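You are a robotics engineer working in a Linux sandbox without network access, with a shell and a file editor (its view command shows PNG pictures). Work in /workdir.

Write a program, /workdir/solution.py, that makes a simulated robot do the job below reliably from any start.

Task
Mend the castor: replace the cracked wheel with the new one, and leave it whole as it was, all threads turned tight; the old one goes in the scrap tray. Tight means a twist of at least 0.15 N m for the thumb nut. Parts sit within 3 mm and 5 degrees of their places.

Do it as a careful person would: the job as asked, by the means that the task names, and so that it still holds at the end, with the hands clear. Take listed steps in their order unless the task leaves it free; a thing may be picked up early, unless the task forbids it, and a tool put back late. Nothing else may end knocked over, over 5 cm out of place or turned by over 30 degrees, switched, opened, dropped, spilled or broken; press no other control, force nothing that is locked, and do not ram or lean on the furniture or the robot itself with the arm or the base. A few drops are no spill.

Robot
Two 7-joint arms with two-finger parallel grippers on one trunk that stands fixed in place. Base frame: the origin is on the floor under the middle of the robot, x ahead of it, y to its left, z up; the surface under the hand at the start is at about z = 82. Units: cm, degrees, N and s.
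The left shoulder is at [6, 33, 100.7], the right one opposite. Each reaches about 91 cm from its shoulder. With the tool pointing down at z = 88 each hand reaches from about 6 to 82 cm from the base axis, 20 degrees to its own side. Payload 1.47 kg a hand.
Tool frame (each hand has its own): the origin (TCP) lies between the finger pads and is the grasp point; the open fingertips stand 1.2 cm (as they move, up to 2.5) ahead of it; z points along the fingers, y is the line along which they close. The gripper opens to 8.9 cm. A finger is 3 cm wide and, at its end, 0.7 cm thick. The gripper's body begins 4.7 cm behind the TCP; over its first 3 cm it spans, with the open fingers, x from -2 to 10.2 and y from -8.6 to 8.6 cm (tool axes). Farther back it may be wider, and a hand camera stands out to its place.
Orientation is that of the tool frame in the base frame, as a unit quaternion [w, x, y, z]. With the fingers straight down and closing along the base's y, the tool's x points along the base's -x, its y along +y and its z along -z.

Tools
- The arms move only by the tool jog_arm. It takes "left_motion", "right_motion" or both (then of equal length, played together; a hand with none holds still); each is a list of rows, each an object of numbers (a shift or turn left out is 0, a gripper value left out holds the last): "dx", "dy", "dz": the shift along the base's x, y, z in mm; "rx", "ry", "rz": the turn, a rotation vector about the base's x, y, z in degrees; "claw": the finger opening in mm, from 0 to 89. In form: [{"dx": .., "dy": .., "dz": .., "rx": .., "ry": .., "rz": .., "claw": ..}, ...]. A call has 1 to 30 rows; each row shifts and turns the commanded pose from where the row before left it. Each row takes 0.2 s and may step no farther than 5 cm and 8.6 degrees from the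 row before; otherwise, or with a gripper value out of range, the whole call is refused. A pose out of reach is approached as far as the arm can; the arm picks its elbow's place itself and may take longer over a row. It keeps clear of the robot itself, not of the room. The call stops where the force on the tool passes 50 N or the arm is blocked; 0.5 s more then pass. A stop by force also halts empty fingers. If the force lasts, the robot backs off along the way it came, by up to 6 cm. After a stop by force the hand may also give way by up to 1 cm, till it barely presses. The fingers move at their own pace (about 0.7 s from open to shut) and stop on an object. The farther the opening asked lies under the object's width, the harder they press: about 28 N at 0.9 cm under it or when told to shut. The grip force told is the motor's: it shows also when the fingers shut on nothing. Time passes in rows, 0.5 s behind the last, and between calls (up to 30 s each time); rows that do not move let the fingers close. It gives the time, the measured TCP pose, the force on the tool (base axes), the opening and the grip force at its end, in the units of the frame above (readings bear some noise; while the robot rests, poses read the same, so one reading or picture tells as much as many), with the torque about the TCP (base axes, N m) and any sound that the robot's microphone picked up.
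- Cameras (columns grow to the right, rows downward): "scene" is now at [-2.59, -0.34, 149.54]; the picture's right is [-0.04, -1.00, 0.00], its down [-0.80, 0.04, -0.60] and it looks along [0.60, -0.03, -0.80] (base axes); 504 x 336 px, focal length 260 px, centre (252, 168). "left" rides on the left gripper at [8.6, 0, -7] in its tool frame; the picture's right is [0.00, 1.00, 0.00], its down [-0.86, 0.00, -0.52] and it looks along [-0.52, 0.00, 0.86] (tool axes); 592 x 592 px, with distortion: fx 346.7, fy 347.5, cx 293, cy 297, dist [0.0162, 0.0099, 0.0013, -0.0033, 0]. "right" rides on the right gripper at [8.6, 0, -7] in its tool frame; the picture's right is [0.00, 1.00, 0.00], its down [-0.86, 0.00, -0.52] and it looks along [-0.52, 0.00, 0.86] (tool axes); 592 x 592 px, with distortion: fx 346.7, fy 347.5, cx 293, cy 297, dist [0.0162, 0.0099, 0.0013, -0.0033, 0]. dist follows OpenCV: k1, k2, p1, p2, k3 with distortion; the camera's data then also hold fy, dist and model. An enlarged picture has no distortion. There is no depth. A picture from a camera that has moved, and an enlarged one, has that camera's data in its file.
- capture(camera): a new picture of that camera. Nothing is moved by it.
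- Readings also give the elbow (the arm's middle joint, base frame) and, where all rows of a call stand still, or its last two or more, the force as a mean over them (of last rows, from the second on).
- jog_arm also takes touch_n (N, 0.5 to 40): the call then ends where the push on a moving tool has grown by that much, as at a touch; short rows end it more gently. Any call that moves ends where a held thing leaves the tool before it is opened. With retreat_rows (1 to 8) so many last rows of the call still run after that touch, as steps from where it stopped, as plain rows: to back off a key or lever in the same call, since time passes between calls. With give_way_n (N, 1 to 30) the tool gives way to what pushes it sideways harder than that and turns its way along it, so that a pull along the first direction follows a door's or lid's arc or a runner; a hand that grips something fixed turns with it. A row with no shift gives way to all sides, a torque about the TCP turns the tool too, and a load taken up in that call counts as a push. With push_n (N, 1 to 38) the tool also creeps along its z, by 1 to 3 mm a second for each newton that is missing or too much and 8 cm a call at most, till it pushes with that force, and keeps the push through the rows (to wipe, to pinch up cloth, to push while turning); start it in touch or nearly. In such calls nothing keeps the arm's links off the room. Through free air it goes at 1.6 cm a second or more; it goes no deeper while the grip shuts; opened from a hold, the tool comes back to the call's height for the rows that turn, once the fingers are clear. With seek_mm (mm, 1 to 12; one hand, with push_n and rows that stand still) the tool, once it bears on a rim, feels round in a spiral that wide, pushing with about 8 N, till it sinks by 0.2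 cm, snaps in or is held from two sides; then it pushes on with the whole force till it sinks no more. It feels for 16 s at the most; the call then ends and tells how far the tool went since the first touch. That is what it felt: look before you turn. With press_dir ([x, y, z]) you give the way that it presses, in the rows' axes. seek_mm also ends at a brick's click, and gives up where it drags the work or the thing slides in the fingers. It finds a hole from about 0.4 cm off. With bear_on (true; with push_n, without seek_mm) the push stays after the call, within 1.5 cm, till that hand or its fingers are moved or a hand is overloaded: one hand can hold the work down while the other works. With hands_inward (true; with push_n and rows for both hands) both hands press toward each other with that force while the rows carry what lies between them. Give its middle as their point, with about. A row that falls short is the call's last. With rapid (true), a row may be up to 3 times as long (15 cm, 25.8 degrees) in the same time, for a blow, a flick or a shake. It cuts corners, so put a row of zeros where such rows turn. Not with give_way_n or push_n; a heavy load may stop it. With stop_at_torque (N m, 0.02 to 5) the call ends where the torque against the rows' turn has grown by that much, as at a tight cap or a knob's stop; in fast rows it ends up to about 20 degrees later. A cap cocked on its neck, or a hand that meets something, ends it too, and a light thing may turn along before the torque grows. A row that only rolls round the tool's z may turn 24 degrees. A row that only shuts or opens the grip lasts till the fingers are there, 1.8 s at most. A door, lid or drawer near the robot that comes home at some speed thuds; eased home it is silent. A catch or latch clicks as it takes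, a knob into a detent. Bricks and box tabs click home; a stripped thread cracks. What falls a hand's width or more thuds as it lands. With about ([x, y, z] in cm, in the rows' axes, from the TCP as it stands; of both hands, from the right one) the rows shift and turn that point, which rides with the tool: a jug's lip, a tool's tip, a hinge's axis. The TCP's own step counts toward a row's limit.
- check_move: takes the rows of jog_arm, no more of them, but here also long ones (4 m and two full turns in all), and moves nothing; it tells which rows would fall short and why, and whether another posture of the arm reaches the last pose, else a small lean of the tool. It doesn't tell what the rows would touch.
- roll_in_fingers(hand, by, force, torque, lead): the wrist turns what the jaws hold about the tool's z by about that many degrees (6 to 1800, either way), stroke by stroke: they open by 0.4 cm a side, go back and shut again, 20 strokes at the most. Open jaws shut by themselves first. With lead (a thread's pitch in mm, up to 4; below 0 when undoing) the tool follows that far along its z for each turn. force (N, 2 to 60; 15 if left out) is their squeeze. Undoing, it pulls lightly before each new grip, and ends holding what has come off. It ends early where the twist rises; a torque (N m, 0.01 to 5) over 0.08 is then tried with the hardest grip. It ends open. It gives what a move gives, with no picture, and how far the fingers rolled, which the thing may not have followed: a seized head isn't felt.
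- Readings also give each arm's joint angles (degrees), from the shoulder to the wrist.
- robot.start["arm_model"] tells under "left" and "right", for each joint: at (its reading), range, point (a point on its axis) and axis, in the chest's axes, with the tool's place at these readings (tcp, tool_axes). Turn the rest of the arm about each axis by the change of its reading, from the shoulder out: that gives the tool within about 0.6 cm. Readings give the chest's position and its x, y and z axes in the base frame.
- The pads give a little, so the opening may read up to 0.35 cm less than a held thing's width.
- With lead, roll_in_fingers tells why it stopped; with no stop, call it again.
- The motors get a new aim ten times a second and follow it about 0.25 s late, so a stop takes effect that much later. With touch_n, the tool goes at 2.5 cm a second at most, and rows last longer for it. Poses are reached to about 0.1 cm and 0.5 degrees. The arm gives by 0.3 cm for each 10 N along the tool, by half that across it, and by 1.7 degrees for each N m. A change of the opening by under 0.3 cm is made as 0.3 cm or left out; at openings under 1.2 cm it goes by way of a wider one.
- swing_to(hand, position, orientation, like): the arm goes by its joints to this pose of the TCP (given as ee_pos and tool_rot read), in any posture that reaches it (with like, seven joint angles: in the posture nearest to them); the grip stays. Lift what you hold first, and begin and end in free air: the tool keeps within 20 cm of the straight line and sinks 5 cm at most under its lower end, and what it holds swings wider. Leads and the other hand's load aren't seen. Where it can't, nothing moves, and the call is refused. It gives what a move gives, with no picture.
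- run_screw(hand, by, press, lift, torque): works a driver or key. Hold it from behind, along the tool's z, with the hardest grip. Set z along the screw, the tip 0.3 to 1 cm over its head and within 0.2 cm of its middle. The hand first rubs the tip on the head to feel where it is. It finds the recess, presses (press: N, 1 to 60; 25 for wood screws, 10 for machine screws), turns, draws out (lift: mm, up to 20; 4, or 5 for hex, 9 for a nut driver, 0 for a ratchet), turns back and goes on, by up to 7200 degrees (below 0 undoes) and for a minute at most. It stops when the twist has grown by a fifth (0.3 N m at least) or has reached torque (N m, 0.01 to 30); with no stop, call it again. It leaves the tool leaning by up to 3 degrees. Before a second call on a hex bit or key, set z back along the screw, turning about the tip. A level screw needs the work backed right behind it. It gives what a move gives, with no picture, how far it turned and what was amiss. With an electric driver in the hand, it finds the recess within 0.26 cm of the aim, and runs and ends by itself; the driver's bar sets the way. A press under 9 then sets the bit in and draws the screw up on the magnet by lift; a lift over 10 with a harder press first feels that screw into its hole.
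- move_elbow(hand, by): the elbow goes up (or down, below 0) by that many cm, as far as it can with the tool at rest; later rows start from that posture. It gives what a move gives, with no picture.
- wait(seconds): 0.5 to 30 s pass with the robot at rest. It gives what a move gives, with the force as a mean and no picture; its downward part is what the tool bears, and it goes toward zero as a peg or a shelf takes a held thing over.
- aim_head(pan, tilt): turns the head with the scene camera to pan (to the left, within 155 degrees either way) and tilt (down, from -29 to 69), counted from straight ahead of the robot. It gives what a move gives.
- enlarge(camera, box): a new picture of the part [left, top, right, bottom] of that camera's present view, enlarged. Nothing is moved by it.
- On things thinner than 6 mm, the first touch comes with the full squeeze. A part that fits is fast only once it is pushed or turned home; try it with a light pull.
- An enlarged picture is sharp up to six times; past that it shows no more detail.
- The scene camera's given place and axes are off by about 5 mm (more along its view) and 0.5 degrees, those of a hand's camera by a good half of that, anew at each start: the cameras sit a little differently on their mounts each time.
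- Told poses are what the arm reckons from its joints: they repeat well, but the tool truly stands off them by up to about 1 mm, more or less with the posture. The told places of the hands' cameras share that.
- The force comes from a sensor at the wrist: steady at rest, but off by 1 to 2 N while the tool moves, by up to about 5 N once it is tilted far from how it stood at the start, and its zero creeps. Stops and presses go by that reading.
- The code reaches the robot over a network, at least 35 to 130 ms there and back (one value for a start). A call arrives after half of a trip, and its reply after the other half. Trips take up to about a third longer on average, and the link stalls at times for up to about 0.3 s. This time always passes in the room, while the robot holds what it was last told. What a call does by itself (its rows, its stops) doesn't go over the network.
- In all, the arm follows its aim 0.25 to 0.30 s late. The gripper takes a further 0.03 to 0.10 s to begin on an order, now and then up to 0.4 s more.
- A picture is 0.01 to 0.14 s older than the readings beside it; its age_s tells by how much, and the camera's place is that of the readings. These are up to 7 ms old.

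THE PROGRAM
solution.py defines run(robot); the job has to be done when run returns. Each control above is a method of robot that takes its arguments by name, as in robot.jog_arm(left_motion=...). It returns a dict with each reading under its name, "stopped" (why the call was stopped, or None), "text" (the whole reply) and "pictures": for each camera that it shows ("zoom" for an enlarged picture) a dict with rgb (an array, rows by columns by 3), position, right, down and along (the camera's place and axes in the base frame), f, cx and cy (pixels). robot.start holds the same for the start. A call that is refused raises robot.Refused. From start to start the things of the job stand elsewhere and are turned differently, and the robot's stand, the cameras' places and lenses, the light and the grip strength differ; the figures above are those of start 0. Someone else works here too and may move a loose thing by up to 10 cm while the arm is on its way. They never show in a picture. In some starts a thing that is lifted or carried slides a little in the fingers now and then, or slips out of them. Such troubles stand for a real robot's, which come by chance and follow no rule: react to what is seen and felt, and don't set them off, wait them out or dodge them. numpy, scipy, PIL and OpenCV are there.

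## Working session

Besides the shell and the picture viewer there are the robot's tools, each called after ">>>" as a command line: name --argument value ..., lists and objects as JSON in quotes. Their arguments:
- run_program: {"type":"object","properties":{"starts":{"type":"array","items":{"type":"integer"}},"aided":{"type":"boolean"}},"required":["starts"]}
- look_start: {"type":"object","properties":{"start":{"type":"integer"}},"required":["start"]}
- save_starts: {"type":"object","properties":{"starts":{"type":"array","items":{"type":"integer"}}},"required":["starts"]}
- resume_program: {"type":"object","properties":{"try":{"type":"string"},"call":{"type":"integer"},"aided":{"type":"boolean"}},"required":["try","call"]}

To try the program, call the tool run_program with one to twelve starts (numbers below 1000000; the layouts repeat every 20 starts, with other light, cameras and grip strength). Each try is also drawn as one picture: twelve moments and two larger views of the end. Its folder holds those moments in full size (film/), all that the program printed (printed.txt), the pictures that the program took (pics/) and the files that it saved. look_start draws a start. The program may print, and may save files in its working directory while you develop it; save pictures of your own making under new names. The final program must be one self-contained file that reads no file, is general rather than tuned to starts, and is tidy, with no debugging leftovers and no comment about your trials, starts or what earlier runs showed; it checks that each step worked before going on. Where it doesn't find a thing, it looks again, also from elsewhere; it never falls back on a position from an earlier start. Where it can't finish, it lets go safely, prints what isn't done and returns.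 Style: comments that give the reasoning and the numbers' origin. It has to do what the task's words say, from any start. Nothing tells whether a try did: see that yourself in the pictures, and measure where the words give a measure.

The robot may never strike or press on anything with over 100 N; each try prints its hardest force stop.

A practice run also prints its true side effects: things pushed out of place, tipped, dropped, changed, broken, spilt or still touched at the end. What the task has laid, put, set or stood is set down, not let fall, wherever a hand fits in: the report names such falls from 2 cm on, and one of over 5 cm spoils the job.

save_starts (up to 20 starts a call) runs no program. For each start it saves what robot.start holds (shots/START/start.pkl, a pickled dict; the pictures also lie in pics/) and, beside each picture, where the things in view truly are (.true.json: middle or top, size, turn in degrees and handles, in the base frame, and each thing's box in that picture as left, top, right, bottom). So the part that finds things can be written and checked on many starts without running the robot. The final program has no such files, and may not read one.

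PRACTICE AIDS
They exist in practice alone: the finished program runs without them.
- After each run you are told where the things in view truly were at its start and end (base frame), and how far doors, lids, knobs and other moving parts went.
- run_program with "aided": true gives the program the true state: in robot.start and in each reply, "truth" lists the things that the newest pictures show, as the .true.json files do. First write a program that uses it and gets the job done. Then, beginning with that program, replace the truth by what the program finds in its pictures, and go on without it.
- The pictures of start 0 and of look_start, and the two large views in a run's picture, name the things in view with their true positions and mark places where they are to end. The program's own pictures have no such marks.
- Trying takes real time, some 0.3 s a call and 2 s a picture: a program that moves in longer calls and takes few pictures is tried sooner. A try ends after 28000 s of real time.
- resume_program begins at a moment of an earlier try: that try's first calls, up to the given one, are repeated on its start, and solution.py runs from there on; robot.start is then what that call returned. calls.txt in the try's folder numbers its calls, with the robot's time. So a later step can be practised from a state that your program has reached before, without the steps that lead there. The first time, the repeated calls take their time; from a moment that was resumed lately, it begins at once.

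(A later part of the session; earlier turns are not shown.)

View /workdir/pics/m0.png

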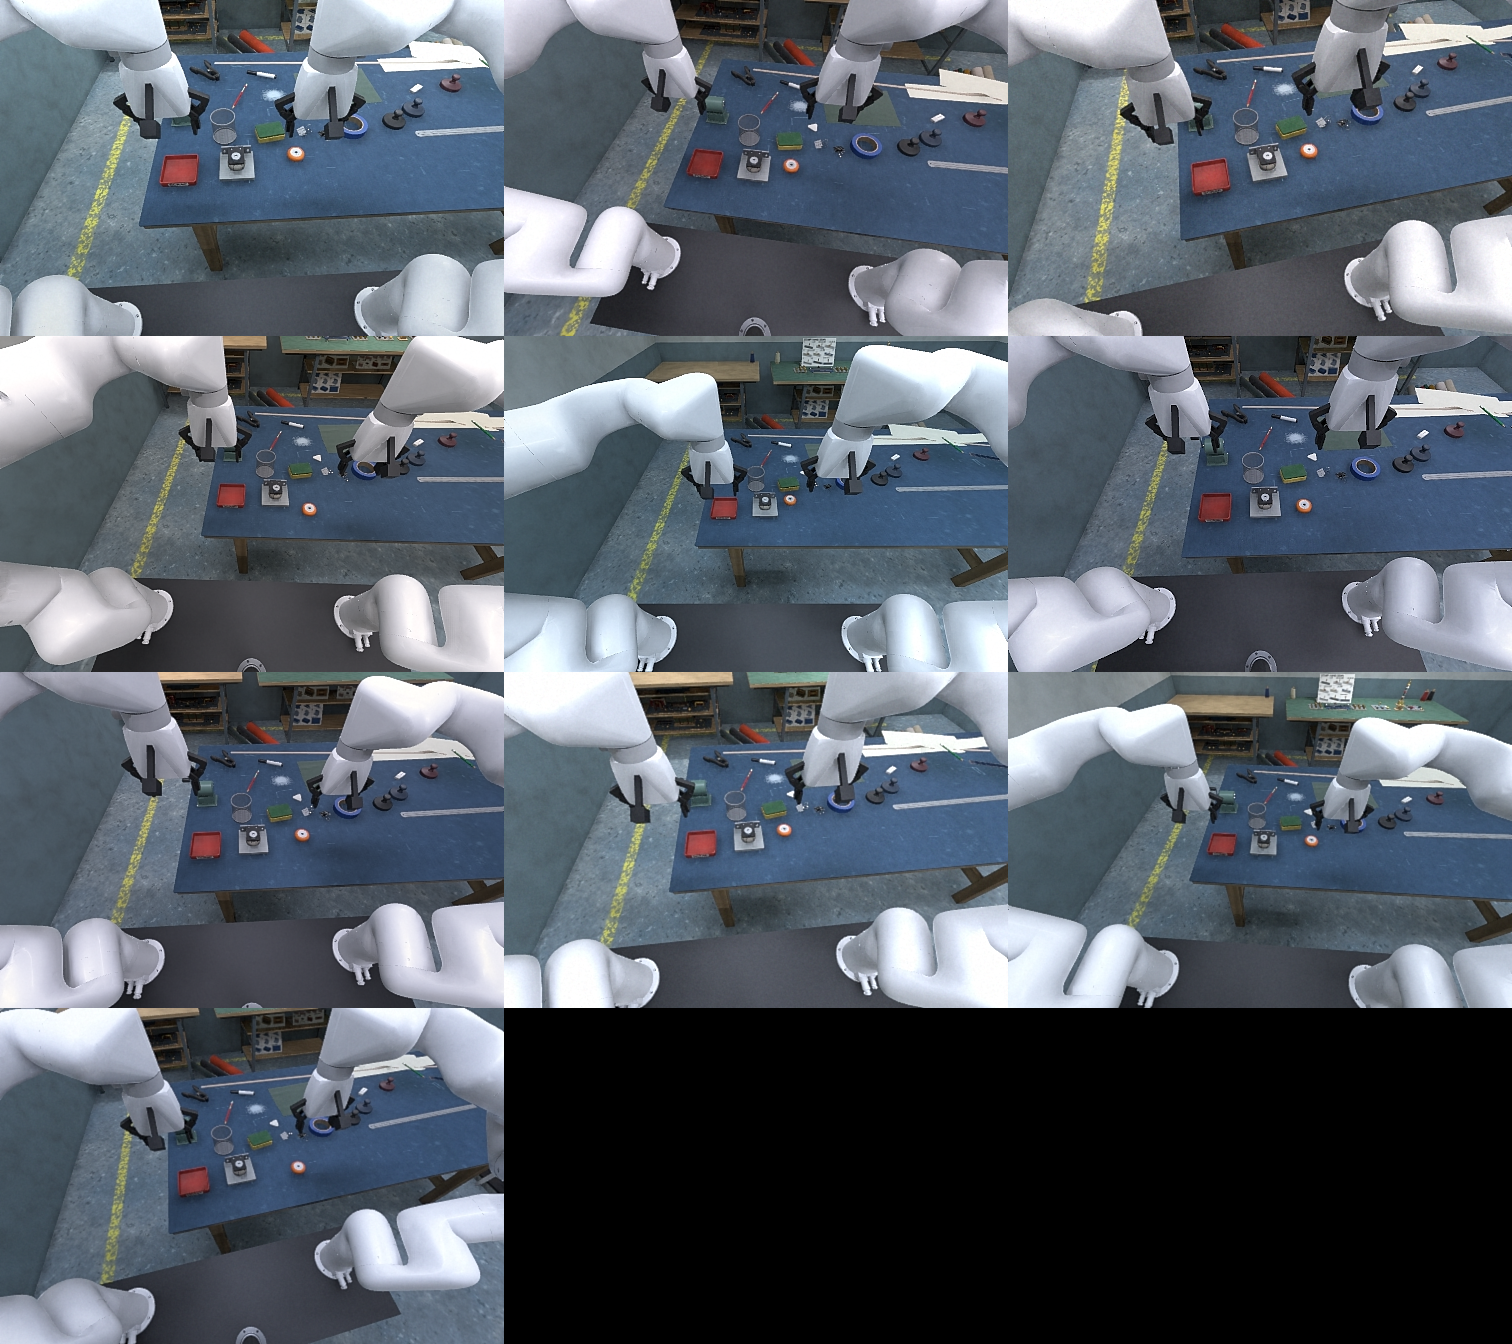

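View /workdir/pics/m1.png

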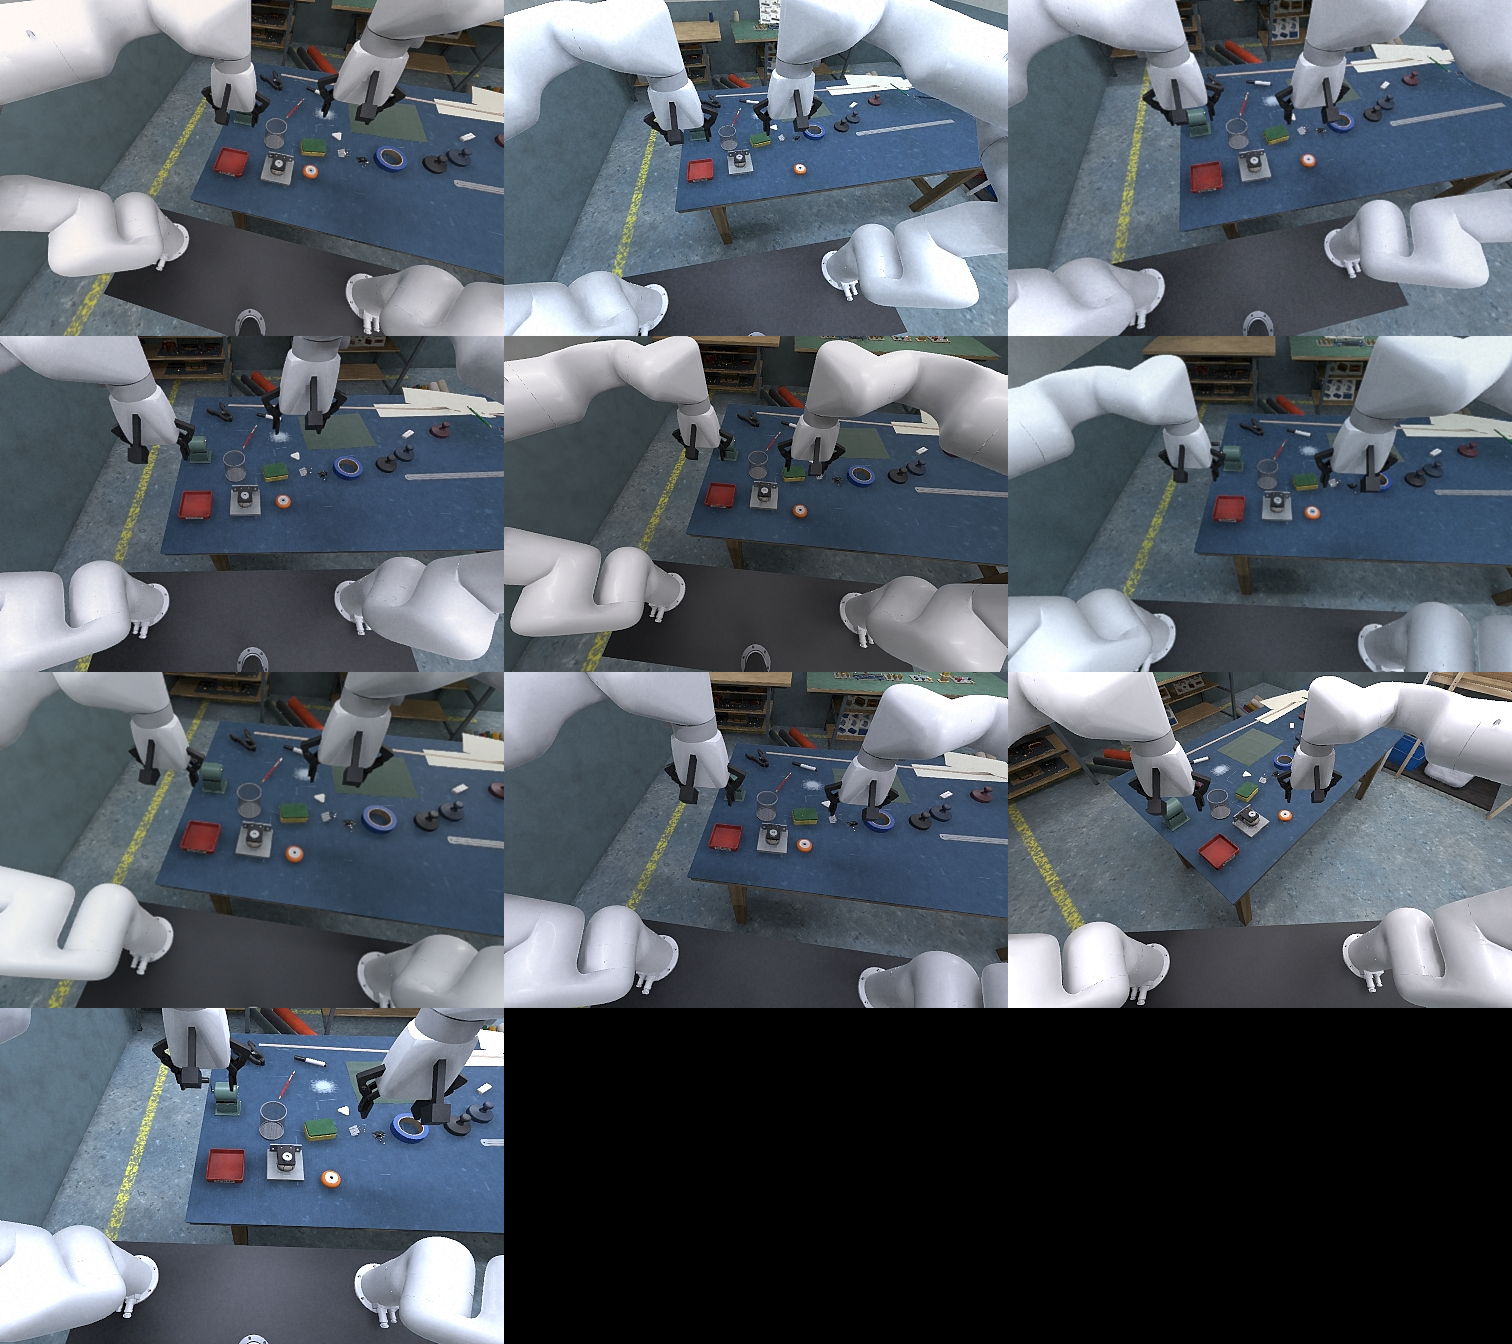

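```bash
cd /workdir; cat > lib0.py <<'E'
import numpy as np, pickle
from scipy.spatial.transform import Rotation as Rot
def q2R(q): return Rot.from_quat([q[1],q[2],q[3],q[0]])
def down(yaw=0,pitch=0):
    return Rot.from_euler('z',yaw,degrees=True)*Rot.from_euler('y',pitch,degrees=True)*Rot.from_quat([0,1,0,0])
class Arm:
    def __init__(s,robot,hand):
        s.r=robot; s.h=hand; s.last=robot.start
    @property
    def pos(s): return np.array(s.last[s.h+'_ee_pos'])
    @property
    def rot(s): return q2R(s.last[s.h+'_tool_rot'])
    def show(s,tag=''):
        l=s.last;h=s.h
        e=(s.rot*down().inv()).as_euler('ZYX',degrees=True)
        print(tag,'t',l['time'],'pos',l[h+'_ee_pos'],'ypr',np.round(e,1),'F',l[h+'_ft_force'],'T',l[h+'_ft_torque'],'w',l[h+'_grip_width'],'g',l[h+'_grip_force'],'j7',l[h+'_joint angles'][6],'stop',l['stopped'])
    def jog(s,rows,**k):
        s.last=s.r.jog_arm(**{s.h+'_motion':rows},**k); return s.last
    def go(s,p=None,R=None,claw=None,step=3.0,astep=8,**k):
        d=np.zeros(3) if p is None else np.array(p)-s.pos
        rv=np.zeros(3) if R is None else (R*s.rot.inv()).as_rotvec(degrees=True)
        n=int(max(1,np.ceil(np.linalg.norm(d)/step),np.ceil(np.linalg.norm(rv)/astep)))
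        row=dict(zip(('dx','dy','dz','rx','ry','rz'),map(float,np.r_[d*10/n,rv/n])))
        if claw is not None: row['claw']=claw
        while n>0:
            s.jog([row]*min(n,30),**k); n-=30
            if s.last['stopped']: break
        return s.last
    def claw(s,w): return s.jog([{'claw':w}])
def truth(rep,name):
    t=rep['truth']
    if isinstance(t,dict): t=t['things']
    for x in t:
        if x['name']==name: return x
E
cat lib0.py > solution.py; cat >> solution.py <<'E'
def run(robot):
    print(robot.start['truth'])
    R=Arm(robot,'right'); L=Arm(robot,'left')
    L.go([30,35,115]); print(L.last.keys(), L.last['pictures'].keys()); print(L.last['text'])
    c=np.array([48,2,86.])
    def view(yaw,pitch,dist):
        Rm=down(yaw,pitch)
        cam=c-Rm.apply([-0.52,0,0.86])*dist
        p=cam-Rm.apply([8.6,0,-7])
        R.go([R.pos[0],R.pos[1],max(R.pos[2],103)])
        R.go([p[0],p[1],max(p[2],103)],Rm)
        R.go(p,Rm); R.show()
        robot.capture(camera='right')
        z=robot.enlarge(camera='right',box=[176,176,416,416])
        print({k:(v if k!='rgb' else v.shape) for k,v in z['pictures']['zoom'].items()})
    view(0,0,22)
    view(0,31,22)
    view(0,-30,24)
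    view(80,-30,24)
E
```

```text
(no output)
```

>>> run_program --starts '[0]' --aided true

```text
start 0: the program ran to its end; ended at 20 s after 21 calls; force stops 0; side effects: none; picture: runs/002_start0/film.png
truly, at the start (base frame, cm): wheel middle [52.7, -17.7, 83.1], turned -7.0 degrees; black cover plate middle [49.7, 2.0, 87.3], turned -90.0 degrees; thumb nut middle [48.0, 2.0, 88.5], turned -90.0 degrees; cracked wheel middle [48.0, 2.0, 85.8], turned -90.0 degrees; scrap top [48.0, 20.0, 82.4], turned -90.0 degrees; scrap tray middle [48.0, 20.0, 83.2], turned -90.0 degrees; castor housing middle [49.0, 2.0, 85.4], turned -90.0 degrees; pen pot middle [63.0, 6.0, 86.9], turned 90.0 degrees; sponge middle [63.0, -10.0, 83.6]; silver binder clip arm middle [63.9, -22.3, 83.4], turned to -0.0 degrees (shut 0.0, open 30.0); black binder clip arm middle [62.1, -29.7, 83.4], turned to -0.0 degrees (shut 0.0, open 30.0); silver binder clip middle [64.0, -23.1, 82.7], turned -170.0 degrees; black binder clip middle [61.3, -30.0, 82.7], turned 110.0 degrees; sharpener crank middle [73.0, 27.6, 93.2], turned to 0.0 degrees (shut 0.0, open 360.0)
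truly, at the end (base frame, cm): wheel middle [52.7, -17.7, 83.1], turned -7.0 degrees; black cover plate middle [49.7, 2.0, 87.3], turned -90.0 degrees; thumb nut middle [48.0, 2.0, 88.5], turned -90.0 degrees; cracked wheel middle [48.0, 2.0, 85.8], turned -90.0 degrees; scrap top [48.0, 20.0, 82.4], turned -90.0 degrees; castor housing middle [49.0, 2.0, 85.4], turned -90.0 degrees; sponge middle [63.0, -10.0, 83.6]; pen pot middle [63.0, 6.0, 86.9], turned 90.0 degrees; silver binder clip arm middle [63.9, -22.3, 83.4], turned to -0.0 degrees (shut 0.0, open 30.0); silver binder clip middle [64.0, -23.1, 82.7], turned -170.0 degrees; black binder clip arm middle [62.1, -29.7, 83.4], turned to -0.0 degrees (shut 0.0, open 30.0); scrap tray middle [48.0, 20.0, 83.2], turned -90.0 degrees; black binder clip middle [61.3, -30.0, 82.7], turned 110.0 degrees; white marking chalk middle [72.8, -20.1, 82.3], turned 115.0 degrees; masking tape middle [65.0, -40.0, 83.2], turned 90.0 degrees
truly, parts that move: silver binder clip arm turns from 0 (shut) to 30 (open) degrees: -0 at the start, -0 to -0 on the way, -0 at the end; black binder clip arm turns from 0 (shut) to 30 (open) degrees: -0 at the start, -0 to -0 on the way, -0 at the end; sharpener crank turns from 0 (shut) to 360 (open) degrees: 0 at the start, 0 to 0 on the way, 0 at the end
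t angles', 'right_elbow', "left joints allow a turn about the tool's z of", 'chest position', 'chest axes', 'head pan, tilt', 'truth', 'pictures']) dict_keys([])
time: 2.2
left_ee_pos: [29.98, 35.0, 114.94]
left_tool_rot: [0.003, 0.0, 1.0, 0.0]
left_ft_force: [-0.7, -0.3, 0.1]
left_ft_torque: [0.04, -0.1, 0.0]
left_grip_width: 8.88
left_grip_force: 0.1
left_joint angles: [58.0, -55.3, -27.8, 120.1, -24.2, 109.9, -147.4]
left_elbow: [-3.31, 52.51, 121.2]
right_ee_pos: [36.13, -15.12, 111.23]
right_tool_rot: [0.0, 0.0, 1.0, 0.001]
right_ft_force: [0.2, 0.0, 0.0]
right_ft_torque: [0.0, 0.04, 0.0]
right_grip_width: 8.88
right_grip_force: 0.0
right_joint angles: [57.2, -26.0, -19.8, 116.2, -8.5, 88.3, -140.4]
right_elbow: [2.99, -41.01, 129.21]
left joints allow a turn about the tool's z of: [90.0, -360.0]
chest position: [-0.01, 0.01, 100.72]
chest axes: [[1.0, 0.0001, 0.0], [-0.0001, 1.0, 0.0], [0.0, 0.0, 1.0]]
head pan, tilt: [-2.6, 53.0]
 t 6.2 pos [45.1, 1.94, 97.92] ypr [0.  0.  0.1] F [-0.2, -0.1, 0.1] T [0.02, -0.03, 0.0] w 8.88 g 0.0 j7 -140.7 stop None
{'position': array([ 36.49,   2.  , 104.97]), 'right': array([1.3e-03, 1.0e+00, 6.0e-04]), 'down': array([ 0.8559, -0.0013,  0.5172]), 'along': array([ 5.172e-01, -2.000e-04, -8.559e-01]), 'f': 856.9, 'cx': 287.5, 'cy': 298.8, 'age_s': 0.046, 'rgb': (592, 592, 3)}
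 t 10.2 pos [51.69, 2.04, 97.78] ypr [-0.1 30.9  0.1] F [0.1, 0.1, 0.3] T [-0.01, 0.0, -0.01] w 8.88 g 0.1 j7 -143.6 stop None
{'position': array([ 47.88,   2.11, 108.26]), 'right': array([3.6e-03, 1.0e+00, 9.0e-04]), 'down': array([ 1.    , -0.0036,  0.0041]), 'along': array([ 4.1e-03,  9.0e-04, -1.0e+00]), 'f': 856.9, 'cx': 287.5, 'cy': 298.8, 'age_s': 0.036, 'rgb': (592, 592, 3)}
 t 14.6 pos [37.79, 2.05, 95.79] ypr [  0.2 -30.   -0.2] F [-0.3, -0.3, 0.2] T [0.04, -0.04, 0.03] w 8.88 g 0.1 j7 -99.3 stop None
{'position': array([26.81,  2.05, 97.62]), 'right': array([-0.0016,  1.    , -0.0036]), 'down': array([0.4823, 0.0039, 0.876 ]), 'along': array([ 8.760e-01, -4.000e-04, -4.823e-01]), 'f': 856.9, 'cx': 287.5, 'cy': 298.8, 'age_s': 0.03, 'rgb': (592, 592, 3)}
 t 19.4 pos [45.78, -7.56, 102.39] ypr [ 76.3 -29.8  -0.1] F [-0.1, 0.0, 0.2] T [-0.02, -0.01, 0.0] w 8.88 g 0.1 j7 -175.4 stop None
{'position': array([ 43.17, -18.17, 104.25]), 'right': array([-0.9713,  0.238 , -0.0022]), 'down': array([0.1141, 0.4736, 0.8733]), 'along': array([ 0.2088,  0.848 , -0.4872]), 'f': 856.9, 'cx': 287.5, 'cy': 298.8, 'age_s': 0.019, 'rgb': (592, 592, 3)}
```

```bash
cd /workdir; ls -R runs/002_start0; cat runs/002_start0/calls.txt | cut -c1-200; head -c 1500 runs/002_start0/printed.txt
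cat > mont.py <<'E'
import sys
from PIL import Image
def mont(files,out,cols=2,size=None):
    ims=[Image.open(f).convert('RGB') for f in files]
    if size: ims=[i.resize((size,int(size*i.height/i.width)),Image.LANCZOS) for i in ims]
    w=max(i.width for i in ims);h=max(i.height for i in ims)
    M=Image.new('RGB',(w*cols,h*((len(ims)+cols-1)//cols)))
    for k,i in enumerate(ims): M.paste(i,(w*(k%cols),h*(k//cols)))
    M.save(out)
if __name__=='__main__':
    mont(sys.argv[4:],sys.argv[1],int(sys.argv[2]),int(sys.argv[3]))
E
python3 mont.py pics/a.png 2 0 runs/002_start0/pics/*zoom*.png
```

```text
runs/002_start0:
calls.txt
film
film.png
pics
printed.txt
solution.py

runs/002_start0/film:
00_0s.png
01_0s.png
02_5s.png
03_5s.png
04_5s.png
05_10s.png
06_10s.png
07_16s.png
08_16s.png
09_16s.png
10_20s.png
11_20s.png

runs/002_start0/pics:
000_left.json
000_left.png
000_right.json
000_right.png
000_scene.json
000_scene.png
006_right.json
006_right.png
007_zoom.json
007_zoom.png
011_right.json
011_right.png
013_zoom.json
013_zoom.png
017_right.json
017_right.png
018_zoom.json
018_zoom.png
023_right.json
023_right.png
024_zoom.json
024_zoom.png
1 2.2 s jog_arm
2 3.0 s jog_arm
3 5.2 s jog_arm
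4 6.2 s jog_arm
5 6.2 s capture
6 6.3 s enlarge
7 7.3 s jog_arm
8 8.9 s jog_arm
9 10.2 s jog_arm
10 10.2 s capture
11 10.3 s enlarge
12 11.1 s jog_arm
13 13.4 s jog_arm
14 14.6 s jog_arm
15 14.6 s capture
16 14.7 s enlarge
17 15.8 s jog_arm
18 18.6 s jog_arm
19 19.4 s jog_arm
20 19.4 s capture
21 19.5 s enlarge
[{'name': 'wheel', 'centre': [52.7, -17.7, 83.1], 'size': [5.6, 5.3, 2.2], 'yaw': -7.0, 'tilt': 0, 'foot_top_z': [82.0, 84.2]}, {'name': 'black cover plate', 'centre': [49.7, 2.0, 87.3], 'size': [5.0, 6.9, 0.8], 'yaw': -90.0, 'tilt': 0, 'foot_top_z': [86.9, 87.7]}, {'name': 'thumb nut', 'centre': [48.0, 2.0, 88.5], 'size': [2.8, 2.7, 1.5], 'yaw': -90.0, 'tilt': 0, 'foot_top_z': [87.7, 89.2]}, {'name': 'cracked wheel', 'centre': [48.0, 2.0, 85.8], 'size': [5.6, 5.3, 2.2], 'yaw': -90.0, 'tilt': 0, 'foot_top_z': [84.7, 86.9]}, {'name': 'scrap', 'top': [48.0, 20.0, 82.4], 'size': [10.4, 10.4], 'yaw': -90.0}, {'name': 'scrap tray', 'centre': [48.0, 20.0, 83.2], 'size': [11.0, 11.0, 2.5], 'yaw': -90.0, 'tilt': 0, 'foot_top_z': [82.0, 84.5]}, {'name': 'castor housing', 'centre': [49.0, 2.0, 85.4], 'size': [11.0, 11.0, 6.8], 'yaw': -90.0, 'tilt': 0, 'foot_top_z': [82.0, 88.8]}, {'name': 'pen pot', 'centre': [63.0, 6.0, 86.9], 'size': [8.0, 8.0, 9.8], 'yaw': 90.0, 'tilt': 0, 'foot_top_z': [82.0, 91.8]}, {'name': 'sponge', 'centre': [63.0, -10.0, 83.6], 'corners': [[59.3, -6.1, 82.3], [60.8, -14.9, 82.3], [66.7, -13.9, 82.3], [65.2, -5.1, 83.7]], 'top_z': 85.2}, {'name': 'silver binder clip arm', 'centre': [63.9, -22.3, 83.4], 'moves': 'turns', 'axis': [0.98, 0.17, 0.0], 'pivot': [64.0, -22.7, 83.5], 'now': -0.0, 'shut_open': [0.0, 30.0]}, {'name': 'black binder clip arm', 'centre': [62.1, -29.7, 83.4], 'moves': 'turns', 'axis': [0.34, -0.94, 0.0], 'pivot': [61.8, -29.9, 83.5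], 'now': 
```

View /workdir/pics/a.png

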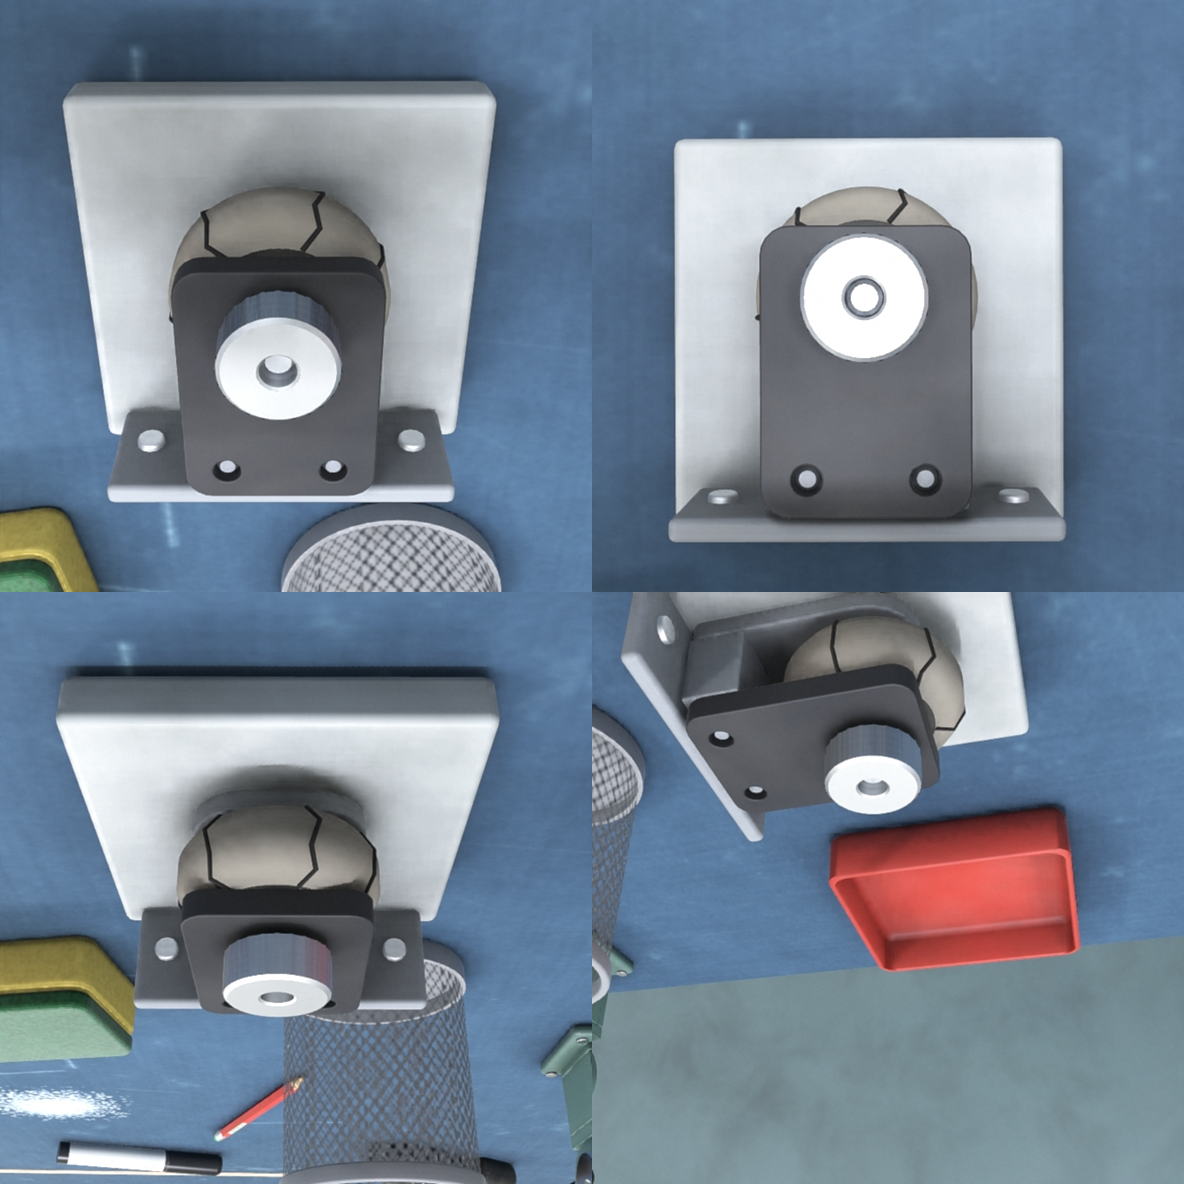

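```bash
cd /workdir; cat lib0.py > solution.py; cat >> solution.py <<'E'
def run(robot):
    R=Arm(robot,'right'); L=Arm(robot,'left')
    L.go([30,35,115])
    R.go([38,-15,86],down())
    for w in (89,75,64,56,50,36,28,15,0):
        R.claw(w); R.jog([{},{},{}])
        R.jog([{'dz':-1}]*30,touch_n=2); R.show(f'w {w}')
        R.last=robot.wait(seconds=0.5); R.show('   rest')
        R.go([38,-15,85.2])
    print(R.last['text'])
    R.go([38,-15,96],claw=45)
    R.go([48,2,96],down())
    R.go([48,2,90.4]); R.show()
    robot.capture(camera='right')
    R.claw(20); R.show()
    robot.capture(camera='right')
    R.last=robot.roll_in_fingers(hand='right',by=-360,lead=-1.25,torque=0.5); R.show(); print(R.last['text'])
    r=robot.capture(camera='right'); print(truth(r,'thumb nut'),truth(r,'castor housing'))
E
```

```text
(no output)
```

>>> run_program --starts '[0]' --aided true

```text
start 0: the program ran to its end; ended at 108 s after 55 calls; force stops 0; side effects: none; picture: runs/003_start0/film.png
truly, at the start (base frame, cm): wheel middle [52.7, -17.7, 83.1], turned -7.0 degrees; black cover plate middle [49.7, 2.0, 87.3], turned -90.0 degrees; thumb nut middle [48.0, 2.0, 88.5], turned -90.0 degrees; cracked wheel middle [48.0, 2.0, 85.8], turned -90.0 degrees; scrap top [48.0, 20.0, 82.4], turned -90.0 degrees; scrap tray middle [48.0, 20.0, 83.2], turned -90.0 degrees; castor housing middle [49.0, 2.0, 85.4], turned -90.0 degrees; pen pot middle [63.0, 6.0, 86.9], turned 90.0 degrees; sponge middle [63.0, -10.0, 83.6]; silver binder clip arm middle [63.9, -22.3, 83.4], turned to -0.0 degrees (shut 0.0, open 30.0); black binder clip arm middle [62.1, -29.7, 83.4], turned to -0.0 degrees (shut 0.0, open 30.0); silver binder clip middle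 [64.0, -23.1, 82.7], turned -170.0 degrees; black binder clip middle [61.3, -30.0, 82.7], turned 110.0 degrees; sharpener crank middle [73.0, 27.6, 93.2], turned to 0.0 degrees (shut 0.0, open 360.0)
truly, at the end (base frame, cm): wheel middle [52.7, -17.7, 83.1], turned -7.0 degrees; black cover plate middle [49.7, 2.0, 87.3], turned -90.0 degrees; thumb nut middle [48.0, 2.0, 88.6], turned -108.0 degrees; cracked wheel middle [48.0, 2.0, 85.8], turned -90.0 degrees; scrap top [48.0, 20.0, 82.4], turned -90.0 degrees; castor housing middle [49.0, 2.0, 85.4], turned -90.0 degrees; pen pot middle [63.0, 6.0, 86.9], turned 90.0 degrees; scrap tray middle [48.0, 20.0, 83.2], turned -90.0 degrees; sponge middle [63.0, -10.0, 83.6]; silver binder clip arm middle [63.9, -22.3, 83.4], turned to -0.0 degrees (shut 0.0, open 30.0); silver binder clip middle [64.0, -23.1, 82.7], turned -170.0 degrees; white marking chalk middle [72.8, -20.1, 82.3], turned 115.0 degrees; black binder clip arm middle [62.1, -29.7, 83.4], turned to -0.0 degrees (shut 0.0, open 30.0); black binder clip middle [61.3, -30.0, 82.7], turned 110.0 degrees; sharpener crank middle [73.0, 27.6, 93.2], turned to 0.0 degrees (shut 0.0, open 360.0); red pencil middle [86.0, 0.0, 82.4], turned 158.0 degrees
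truly, parts that move: silver binder clip arm turns from 0 (shut) to 30 (open) degrees: -0 at the start, -0 to -0 on the way, -0 at the end; black binder clip arm turns from 0 (shut) to 30 (open) degrees: -0 at the start, -0 to -0 on the way, -0 at the end; sharpener crank turns from 0 (shut) to 360 (open) degrees: 0 at the start, 0 to 0 on the way, 0 at the end
asked; the commanded pose now lies on the row's line, as far along as the tool got
   rest t 68.5 pos [37.99, -14.99, 84.44] ypr [-0.1 -0.2  0.2] F [0.1, -0.4, -0.1] T [0.04, 0.02, 0.0] w 0.0 g 22.5 j7 -146.1 stop None
time: 69.3
left_ee_pos: [30.06, 34.99, 114.95]
left_tool_rot: [0.002, 0.0, 1.0, 0.001]
left_ft_force: [-0.6, -0.2, -0.3]
left_ft_torque: [0.04, -0.1, 0.0]
left_grip_width: 8.88
left_grip_force: 0.0
left_joint angles: [58.1, -55.1, -27.8, 120.0, -24.2, 109.9, -147.4]
left_elbow: [-3.19, 52.39, 121.29]
right_ee_pos: [38.06, -14.99, 85.23]
right_tool_rot: [0.003, 0.001, 1.0, 0.003]
right_ft_force: [-0.1, 0.1, -0.1]
right_ft_torque: [-0.02, -0.02, 0.0]
right_grip_width: 0.0
right_grip_force: 23.0
right_joint angles: [54.4, -10.0, -25.4, 147.7, -6.4, 41.1, -145.8]
right_elbow: [7.6, -34.58, 130.38]
right joints allow a turn about the tool's z of: [330.0, -30.0]
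chest position: [-0.01, 0.01, 100.72]
chest axes: [[1.0, 0.0, 0.0], [0.0, 1.0, 0.0], [0.0, 0.0, 1.0]]
head pan, tilt: [-2.6, 53.0]
 t 73.8 pos [48.02, 2.04, 90.51] ypr [0.  0.1 0.3] F [-0.1, 0.0, 0.2] T [-0.01, -0.01, -0.01] w 4.47 g 0.0 j7 -145.6 stop None
 t 74.8 pos [47.99, 2.03, 90.49] ypr [0.  0.2 0.3] F [-0.2, 0.0, 0.4] T [0.0, -0.02, -0.01] w 2.8 g 20.9 j7 -145.6 stop None
 t 108.3 pos [48.02, 2.03, 90.61] ypr [ 0.2 -0.2  0.1] F [-0.2, 0.1, 0.1] T [-0.02, -0.03, 0.0] w 4.2 g 0.1 j7 -139.5 stop None
time: 108.3
left_ee_pos: [30.06, 34.99, 114.95]
left_tool_rot: [0.002, 0.0, 1.0, 0.001]
left_ft_force: [-0.5, 0.0, -0.2]
left_mean force: [-0.4, -0.07, -0.21]
left_ft_torque: [0.01, -0.08, 0.0]
left_grip_width: 8.88
left_grip_force: 0.0
left_joint angles: [58.1, -55.1, -27.8, 120.0, -24.2, 109.9, -147.4]
left_elbow: [-3.19, 52.39, 121.29]
right_ee_pos: [48.02, 2.03, 90.61]
right_tool_rot: [0.002, -0.002, 1.0, 0.001]
right_ft_force: [-0.2, 0.1, 0.1]
right_mean force: [-0.14, -0.03, 0.09]
right_ft_torque: [-0.02, -0.03, 0.0]
right_grip_width: 4.2
right_grip_force: 0.1
right_joint angles: [36.9, 17.7, 3.3, 104.7, -1.2, 57.4, -139.5]
right_elbow: [16.9, -24.39, 126.99]
chest position: [-0.01, 0.01, 100.72]
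chest axes: [[1.0, 0.0, 0.0], [0.0, 1.0, 0.0], [0.0, 0.0, 1.0]]
head pan, tilt: [-2.6, 53.0]
fingers rolled: -360.0
strokes: 3
{'name': 'thumb nut', 'centre': [48.0, 2.0, 88.6], 'size': [2.8, 2.7, 1.5], 'yaw': -108.0, 'tilt': 0, 'foot_top_z': [87.9, 89.4]} {'name': 'castor housing', 'centre': [49.0, 2.0, 85.4], 'size': [11.0, 11.0, 6.8], 'yaw': -90.0, 'tilt': 0, 'foot_top_z': [82.0, 88.8]}
```

```bash
cd /workdir; head -18 runs/003_start0/printed.txt | cut -c1-420; tail -12 runs/003_start0/calls.txt; ls runs/003_start0/pics; python3 mont.py pics/a.png 3 0 $(ls runs/003_start0/pics/*right.png | tail -3)
```

```text
w 89 t 13.0 pos [38.03, -15.02, 83.23] ypr [-0.1 -0.1  0.1] F [0.1, -0.1, 0.1] T [0.01, 0.0, 0.01] w 8.88 g 0.0 j7 -146.8 stop stopped in row 30 (right hand): the force on the tool changed by as much as was asked; the commanded pose now lies on the row's line, as far along as the tool got
   rest t 14.1 pos [38.04, -15.02, 83.24] ypr [-0.1 -0.1  0.1] F [-0.1, -0.2, 0.1] T [0.03, -0.02, 0.01] w 8.88 g 0.1 j7 -146.8 stop None
w 75 t 20.9 pos [37.99, -14.99, 83.74] ypr [-0.1 -0.1  0.1] F [0.0, -0.1, 0.2] T [0.02, -0.02, 0.01] w 7.47 g 0.0 j7 -146.4 stop stopped in row 17 (right hand): the force on the tool changed by as much as was asked; the commanded pose now lies on the row's line, as far along as the tool got
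   rest t 22.0 pos [38.0, -14.98, 83.74] ypr [-0.1 -0.1  0.1] F [-0.1, -0.2, 0.0] T [0.02, -0.01, 0.01] w 7.47 g 0.2 j7 -146.4 stop None
w 64 t 28.2 pos [37.98, -15.03, 84.02] ypr [-0.1 -0.1  0.1] F [-0.2, 0.0, 0.1] T [0.0, -0.03, 0.0] w 6.4 g 0.0 j7 -146.2 stop stopped in row 14 (right hand): the force on the tool changed by as much as was asked; the commanded pose now lies on the row's line, as far along as the tool got
   rest t 29.3 pos [37.98, -15.03, 84.02] ypr [-0.1 -0.1  0.1] F [-0.2, 0.1, 0.0] T [-0.01, -0.04, 0.0] w 6.4 g 0.0 j7 -146.2 stop None
w 56 t 35.3 pos [38.03, -15.02, 84.2] ypr [-0.1 -0.1  0.1] F [-0.4, 0.0, 0.5] T [0.0, -0.03, 0.0] w 5.6 g 0.1 j7 -146.2 stop stopped in row 13 (right hand): the force on the tool changed by as much as was asked; the commanded pose now lies on the row's line, as far along as the tool got
   rest t 36.3 pos [38.03, -15.02, 84.2] ypr [-0.1 -0.1  0.1] F [-0.1, -0.4, 0.3] T [0.05, -0.02, 0.01] w 5.6 g 0.0 j7 -146.2 stop None
w 50 t 42.1 pos [38.04, -14.94, 84.29] ypr [-0.1 -0.1  0.1] F [0.1, 0.2, 0.4] T [-0.03, 0.02, 0.0] w 5.0 g 0.0 j7 -146.1 stop stopped in row 11 (right hand): the force on the tool changed by as much as was asked; the commanded pose now lies on the row's line, as far along as the tool got
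   rest t 43.1 pos [38.04, -14.94, 84.29] ypr [-0.1 -0.1  0.1] F [0.2, 0.1, 0.2] T [-0.01, 0.02, 0.0] w 5.0 g 0.1 j7 -146.1 stop None
w 36 t 48.5 pos [37.96, -15.02, 84.47] ypr [-0.1 -0.1  0.1] F [0.0, -0.2, 0.6] T [0.01, 0.0, 0.0] w 3.6 g 0.5 j7 -146.0 stop stopped in row 10 (right hand): the force on the tool changed by as much as was asked; the commanded pose now lies on the row's line, as far along as the tool got
   rest t 49.6 pos [37.96, -15.02, 84.47] ypr [-0.1 -0.2  0.1] F [-0.1, 0.0, 0.3] T [-0.01, -0.01, 0.01] w 3.6 g 0.1 j7 -146.0 stop None
w 28 t 54.8 pos [37.97, -15.03, 84.53] ypr [-0.1 -0.2  0.1] F [-0.2, -0.2, 0.5] T [0.0, -0.04, 0.0] w 2.8 g 0.0 j7 -146.0 stop stopped in row 8 (right hand): the force on the tool changed by as much as was asked; the commanded pose now lies on the row's line, as far along as the tool got
   rest t 55.8 pos [37.97, -15.03, 84.53] ypr [-0.1 -0.2  0.2] F [-0.1, 0.0, 0.3] T [-0.01, -0.02, 0.0] w 2.8 g 0.1 j7 -146.0 stop None
w 15 t 61.0 pos [37.99, -14.99, 84.56] ypr [-0.1 -0.2  0.2] F [0.1, -0.3, 0.3] T [0.0, 0.03, 0.0] w 1.48 g 0.3 j7 -146.0 stop stopped in row 9 (right hand): the force on the tool changed by as much as was asked; the commanded pose now lies on the row's line, as far along as the tool got
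   rest t 62.1 pos [37.99, -14.98, 84.56] ypr [-0.1 -0.2  0.2] F [0.1, -0.3, 0.1] T [0.03, 0.02, 0.0] w 1.48 g 0.0 j7 -146.0 stop None
w 0 t 67.4 pos [37.99, -14.99, 84.44] ypr [-0.1 -0.2  0.2] F [0.1, -0.3, 0.1] T [0.04, 0.0, 0.0] w 0.0 g 22.3 j7 -146.1 stop stopped in row 9 (right hand): the force on the tool changed by as much as was asked; the commanded pose now lies on the row's line, as far along as the tool got
   rest t 68.5 pos [37.99, -14.99, 84.44] ypr [-0.1 -0.2  0.2] F [0.1, -0.4, -0.1] T [0.04, 0.02, 0.0] w 0.0 g 22.5 j7 -146.1 stop None
44 65.0 s jog_arm
45 67.4 s jog_arm
46 68.5 s wait
47 69.3 s jog_arm
48 70.7 s jog_arm
49 72.8 s jog_arm
50 73.8 s jog_arm
51 73.8 s capture
52 74.8 s jog_arm
53 74.8 s capture
54 108.3 s roll_in_fingers
55 108.3 s capture
000_left.json
000_left.png
000_right.json
000_right.png
000_scene.json
000_scene.png
062_right.json
062_right.png
064_right.json
064_right.png
067_right.json
067_right.png
```

View /workdir/pics/a.png

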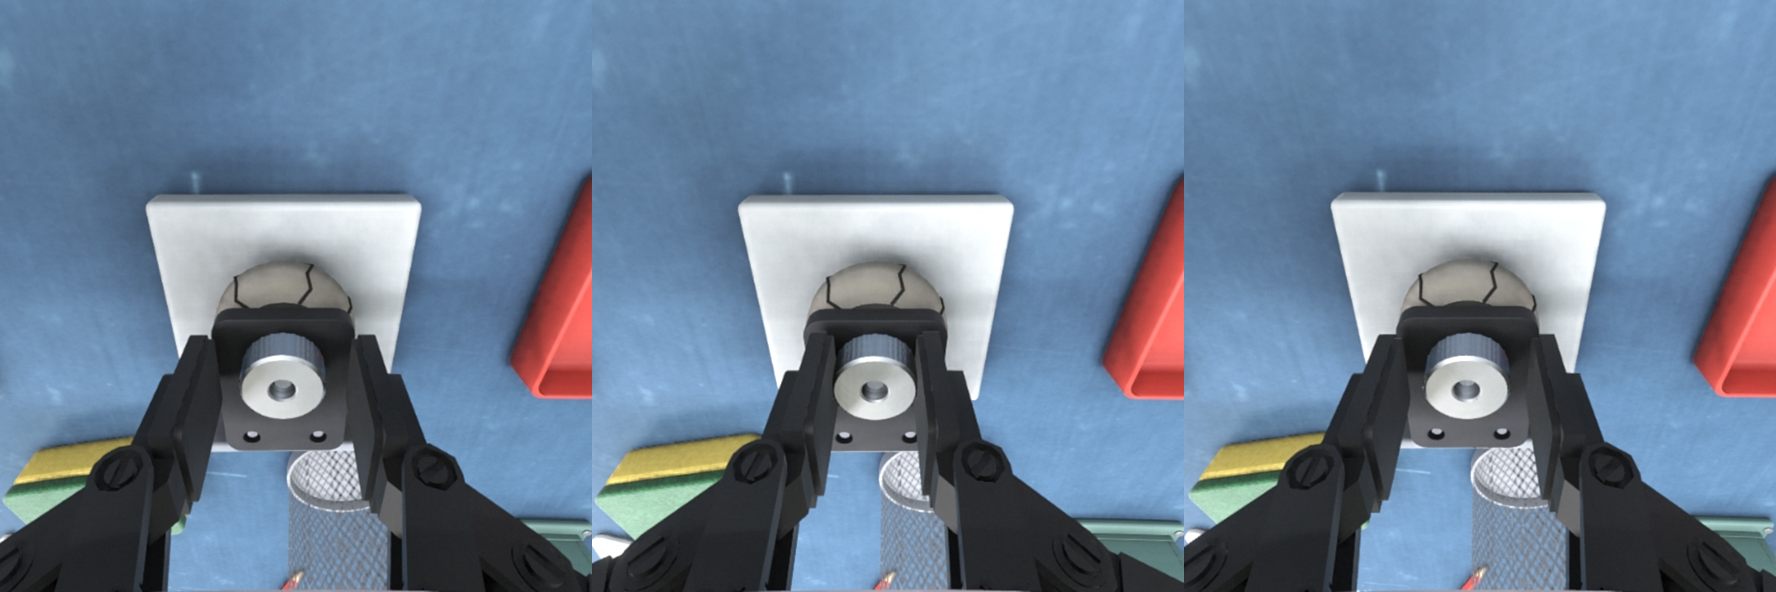

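```bash
cd /workdir; cat lib0.py > solution.py; cat >> solution.py <<'E'
def run(robot):
    R=Arm(robot,'right'); L=Arm(robot,'left')
    for i in range(10):
        R.last=robot.roll_in_fingers(hand='right',by=-360,lead=-1.75); R.show(); print(R.last['text'].split('head pan')[1])
        r=robot.capture(camera='right'); print(truth(r,'thumb nut'),truth(r,'castor housing')['centre'])
        if R.last['right_grip_width']<3.2: break
    R.go(R.pos+[0,0,3]); R.show()
    r=robot.capture(camera='right'); print(truth(r,'thumb nut'))
    robot.enlarge(camera='right',box=[176,226,416,466])
E
```

```text
(no output)
```

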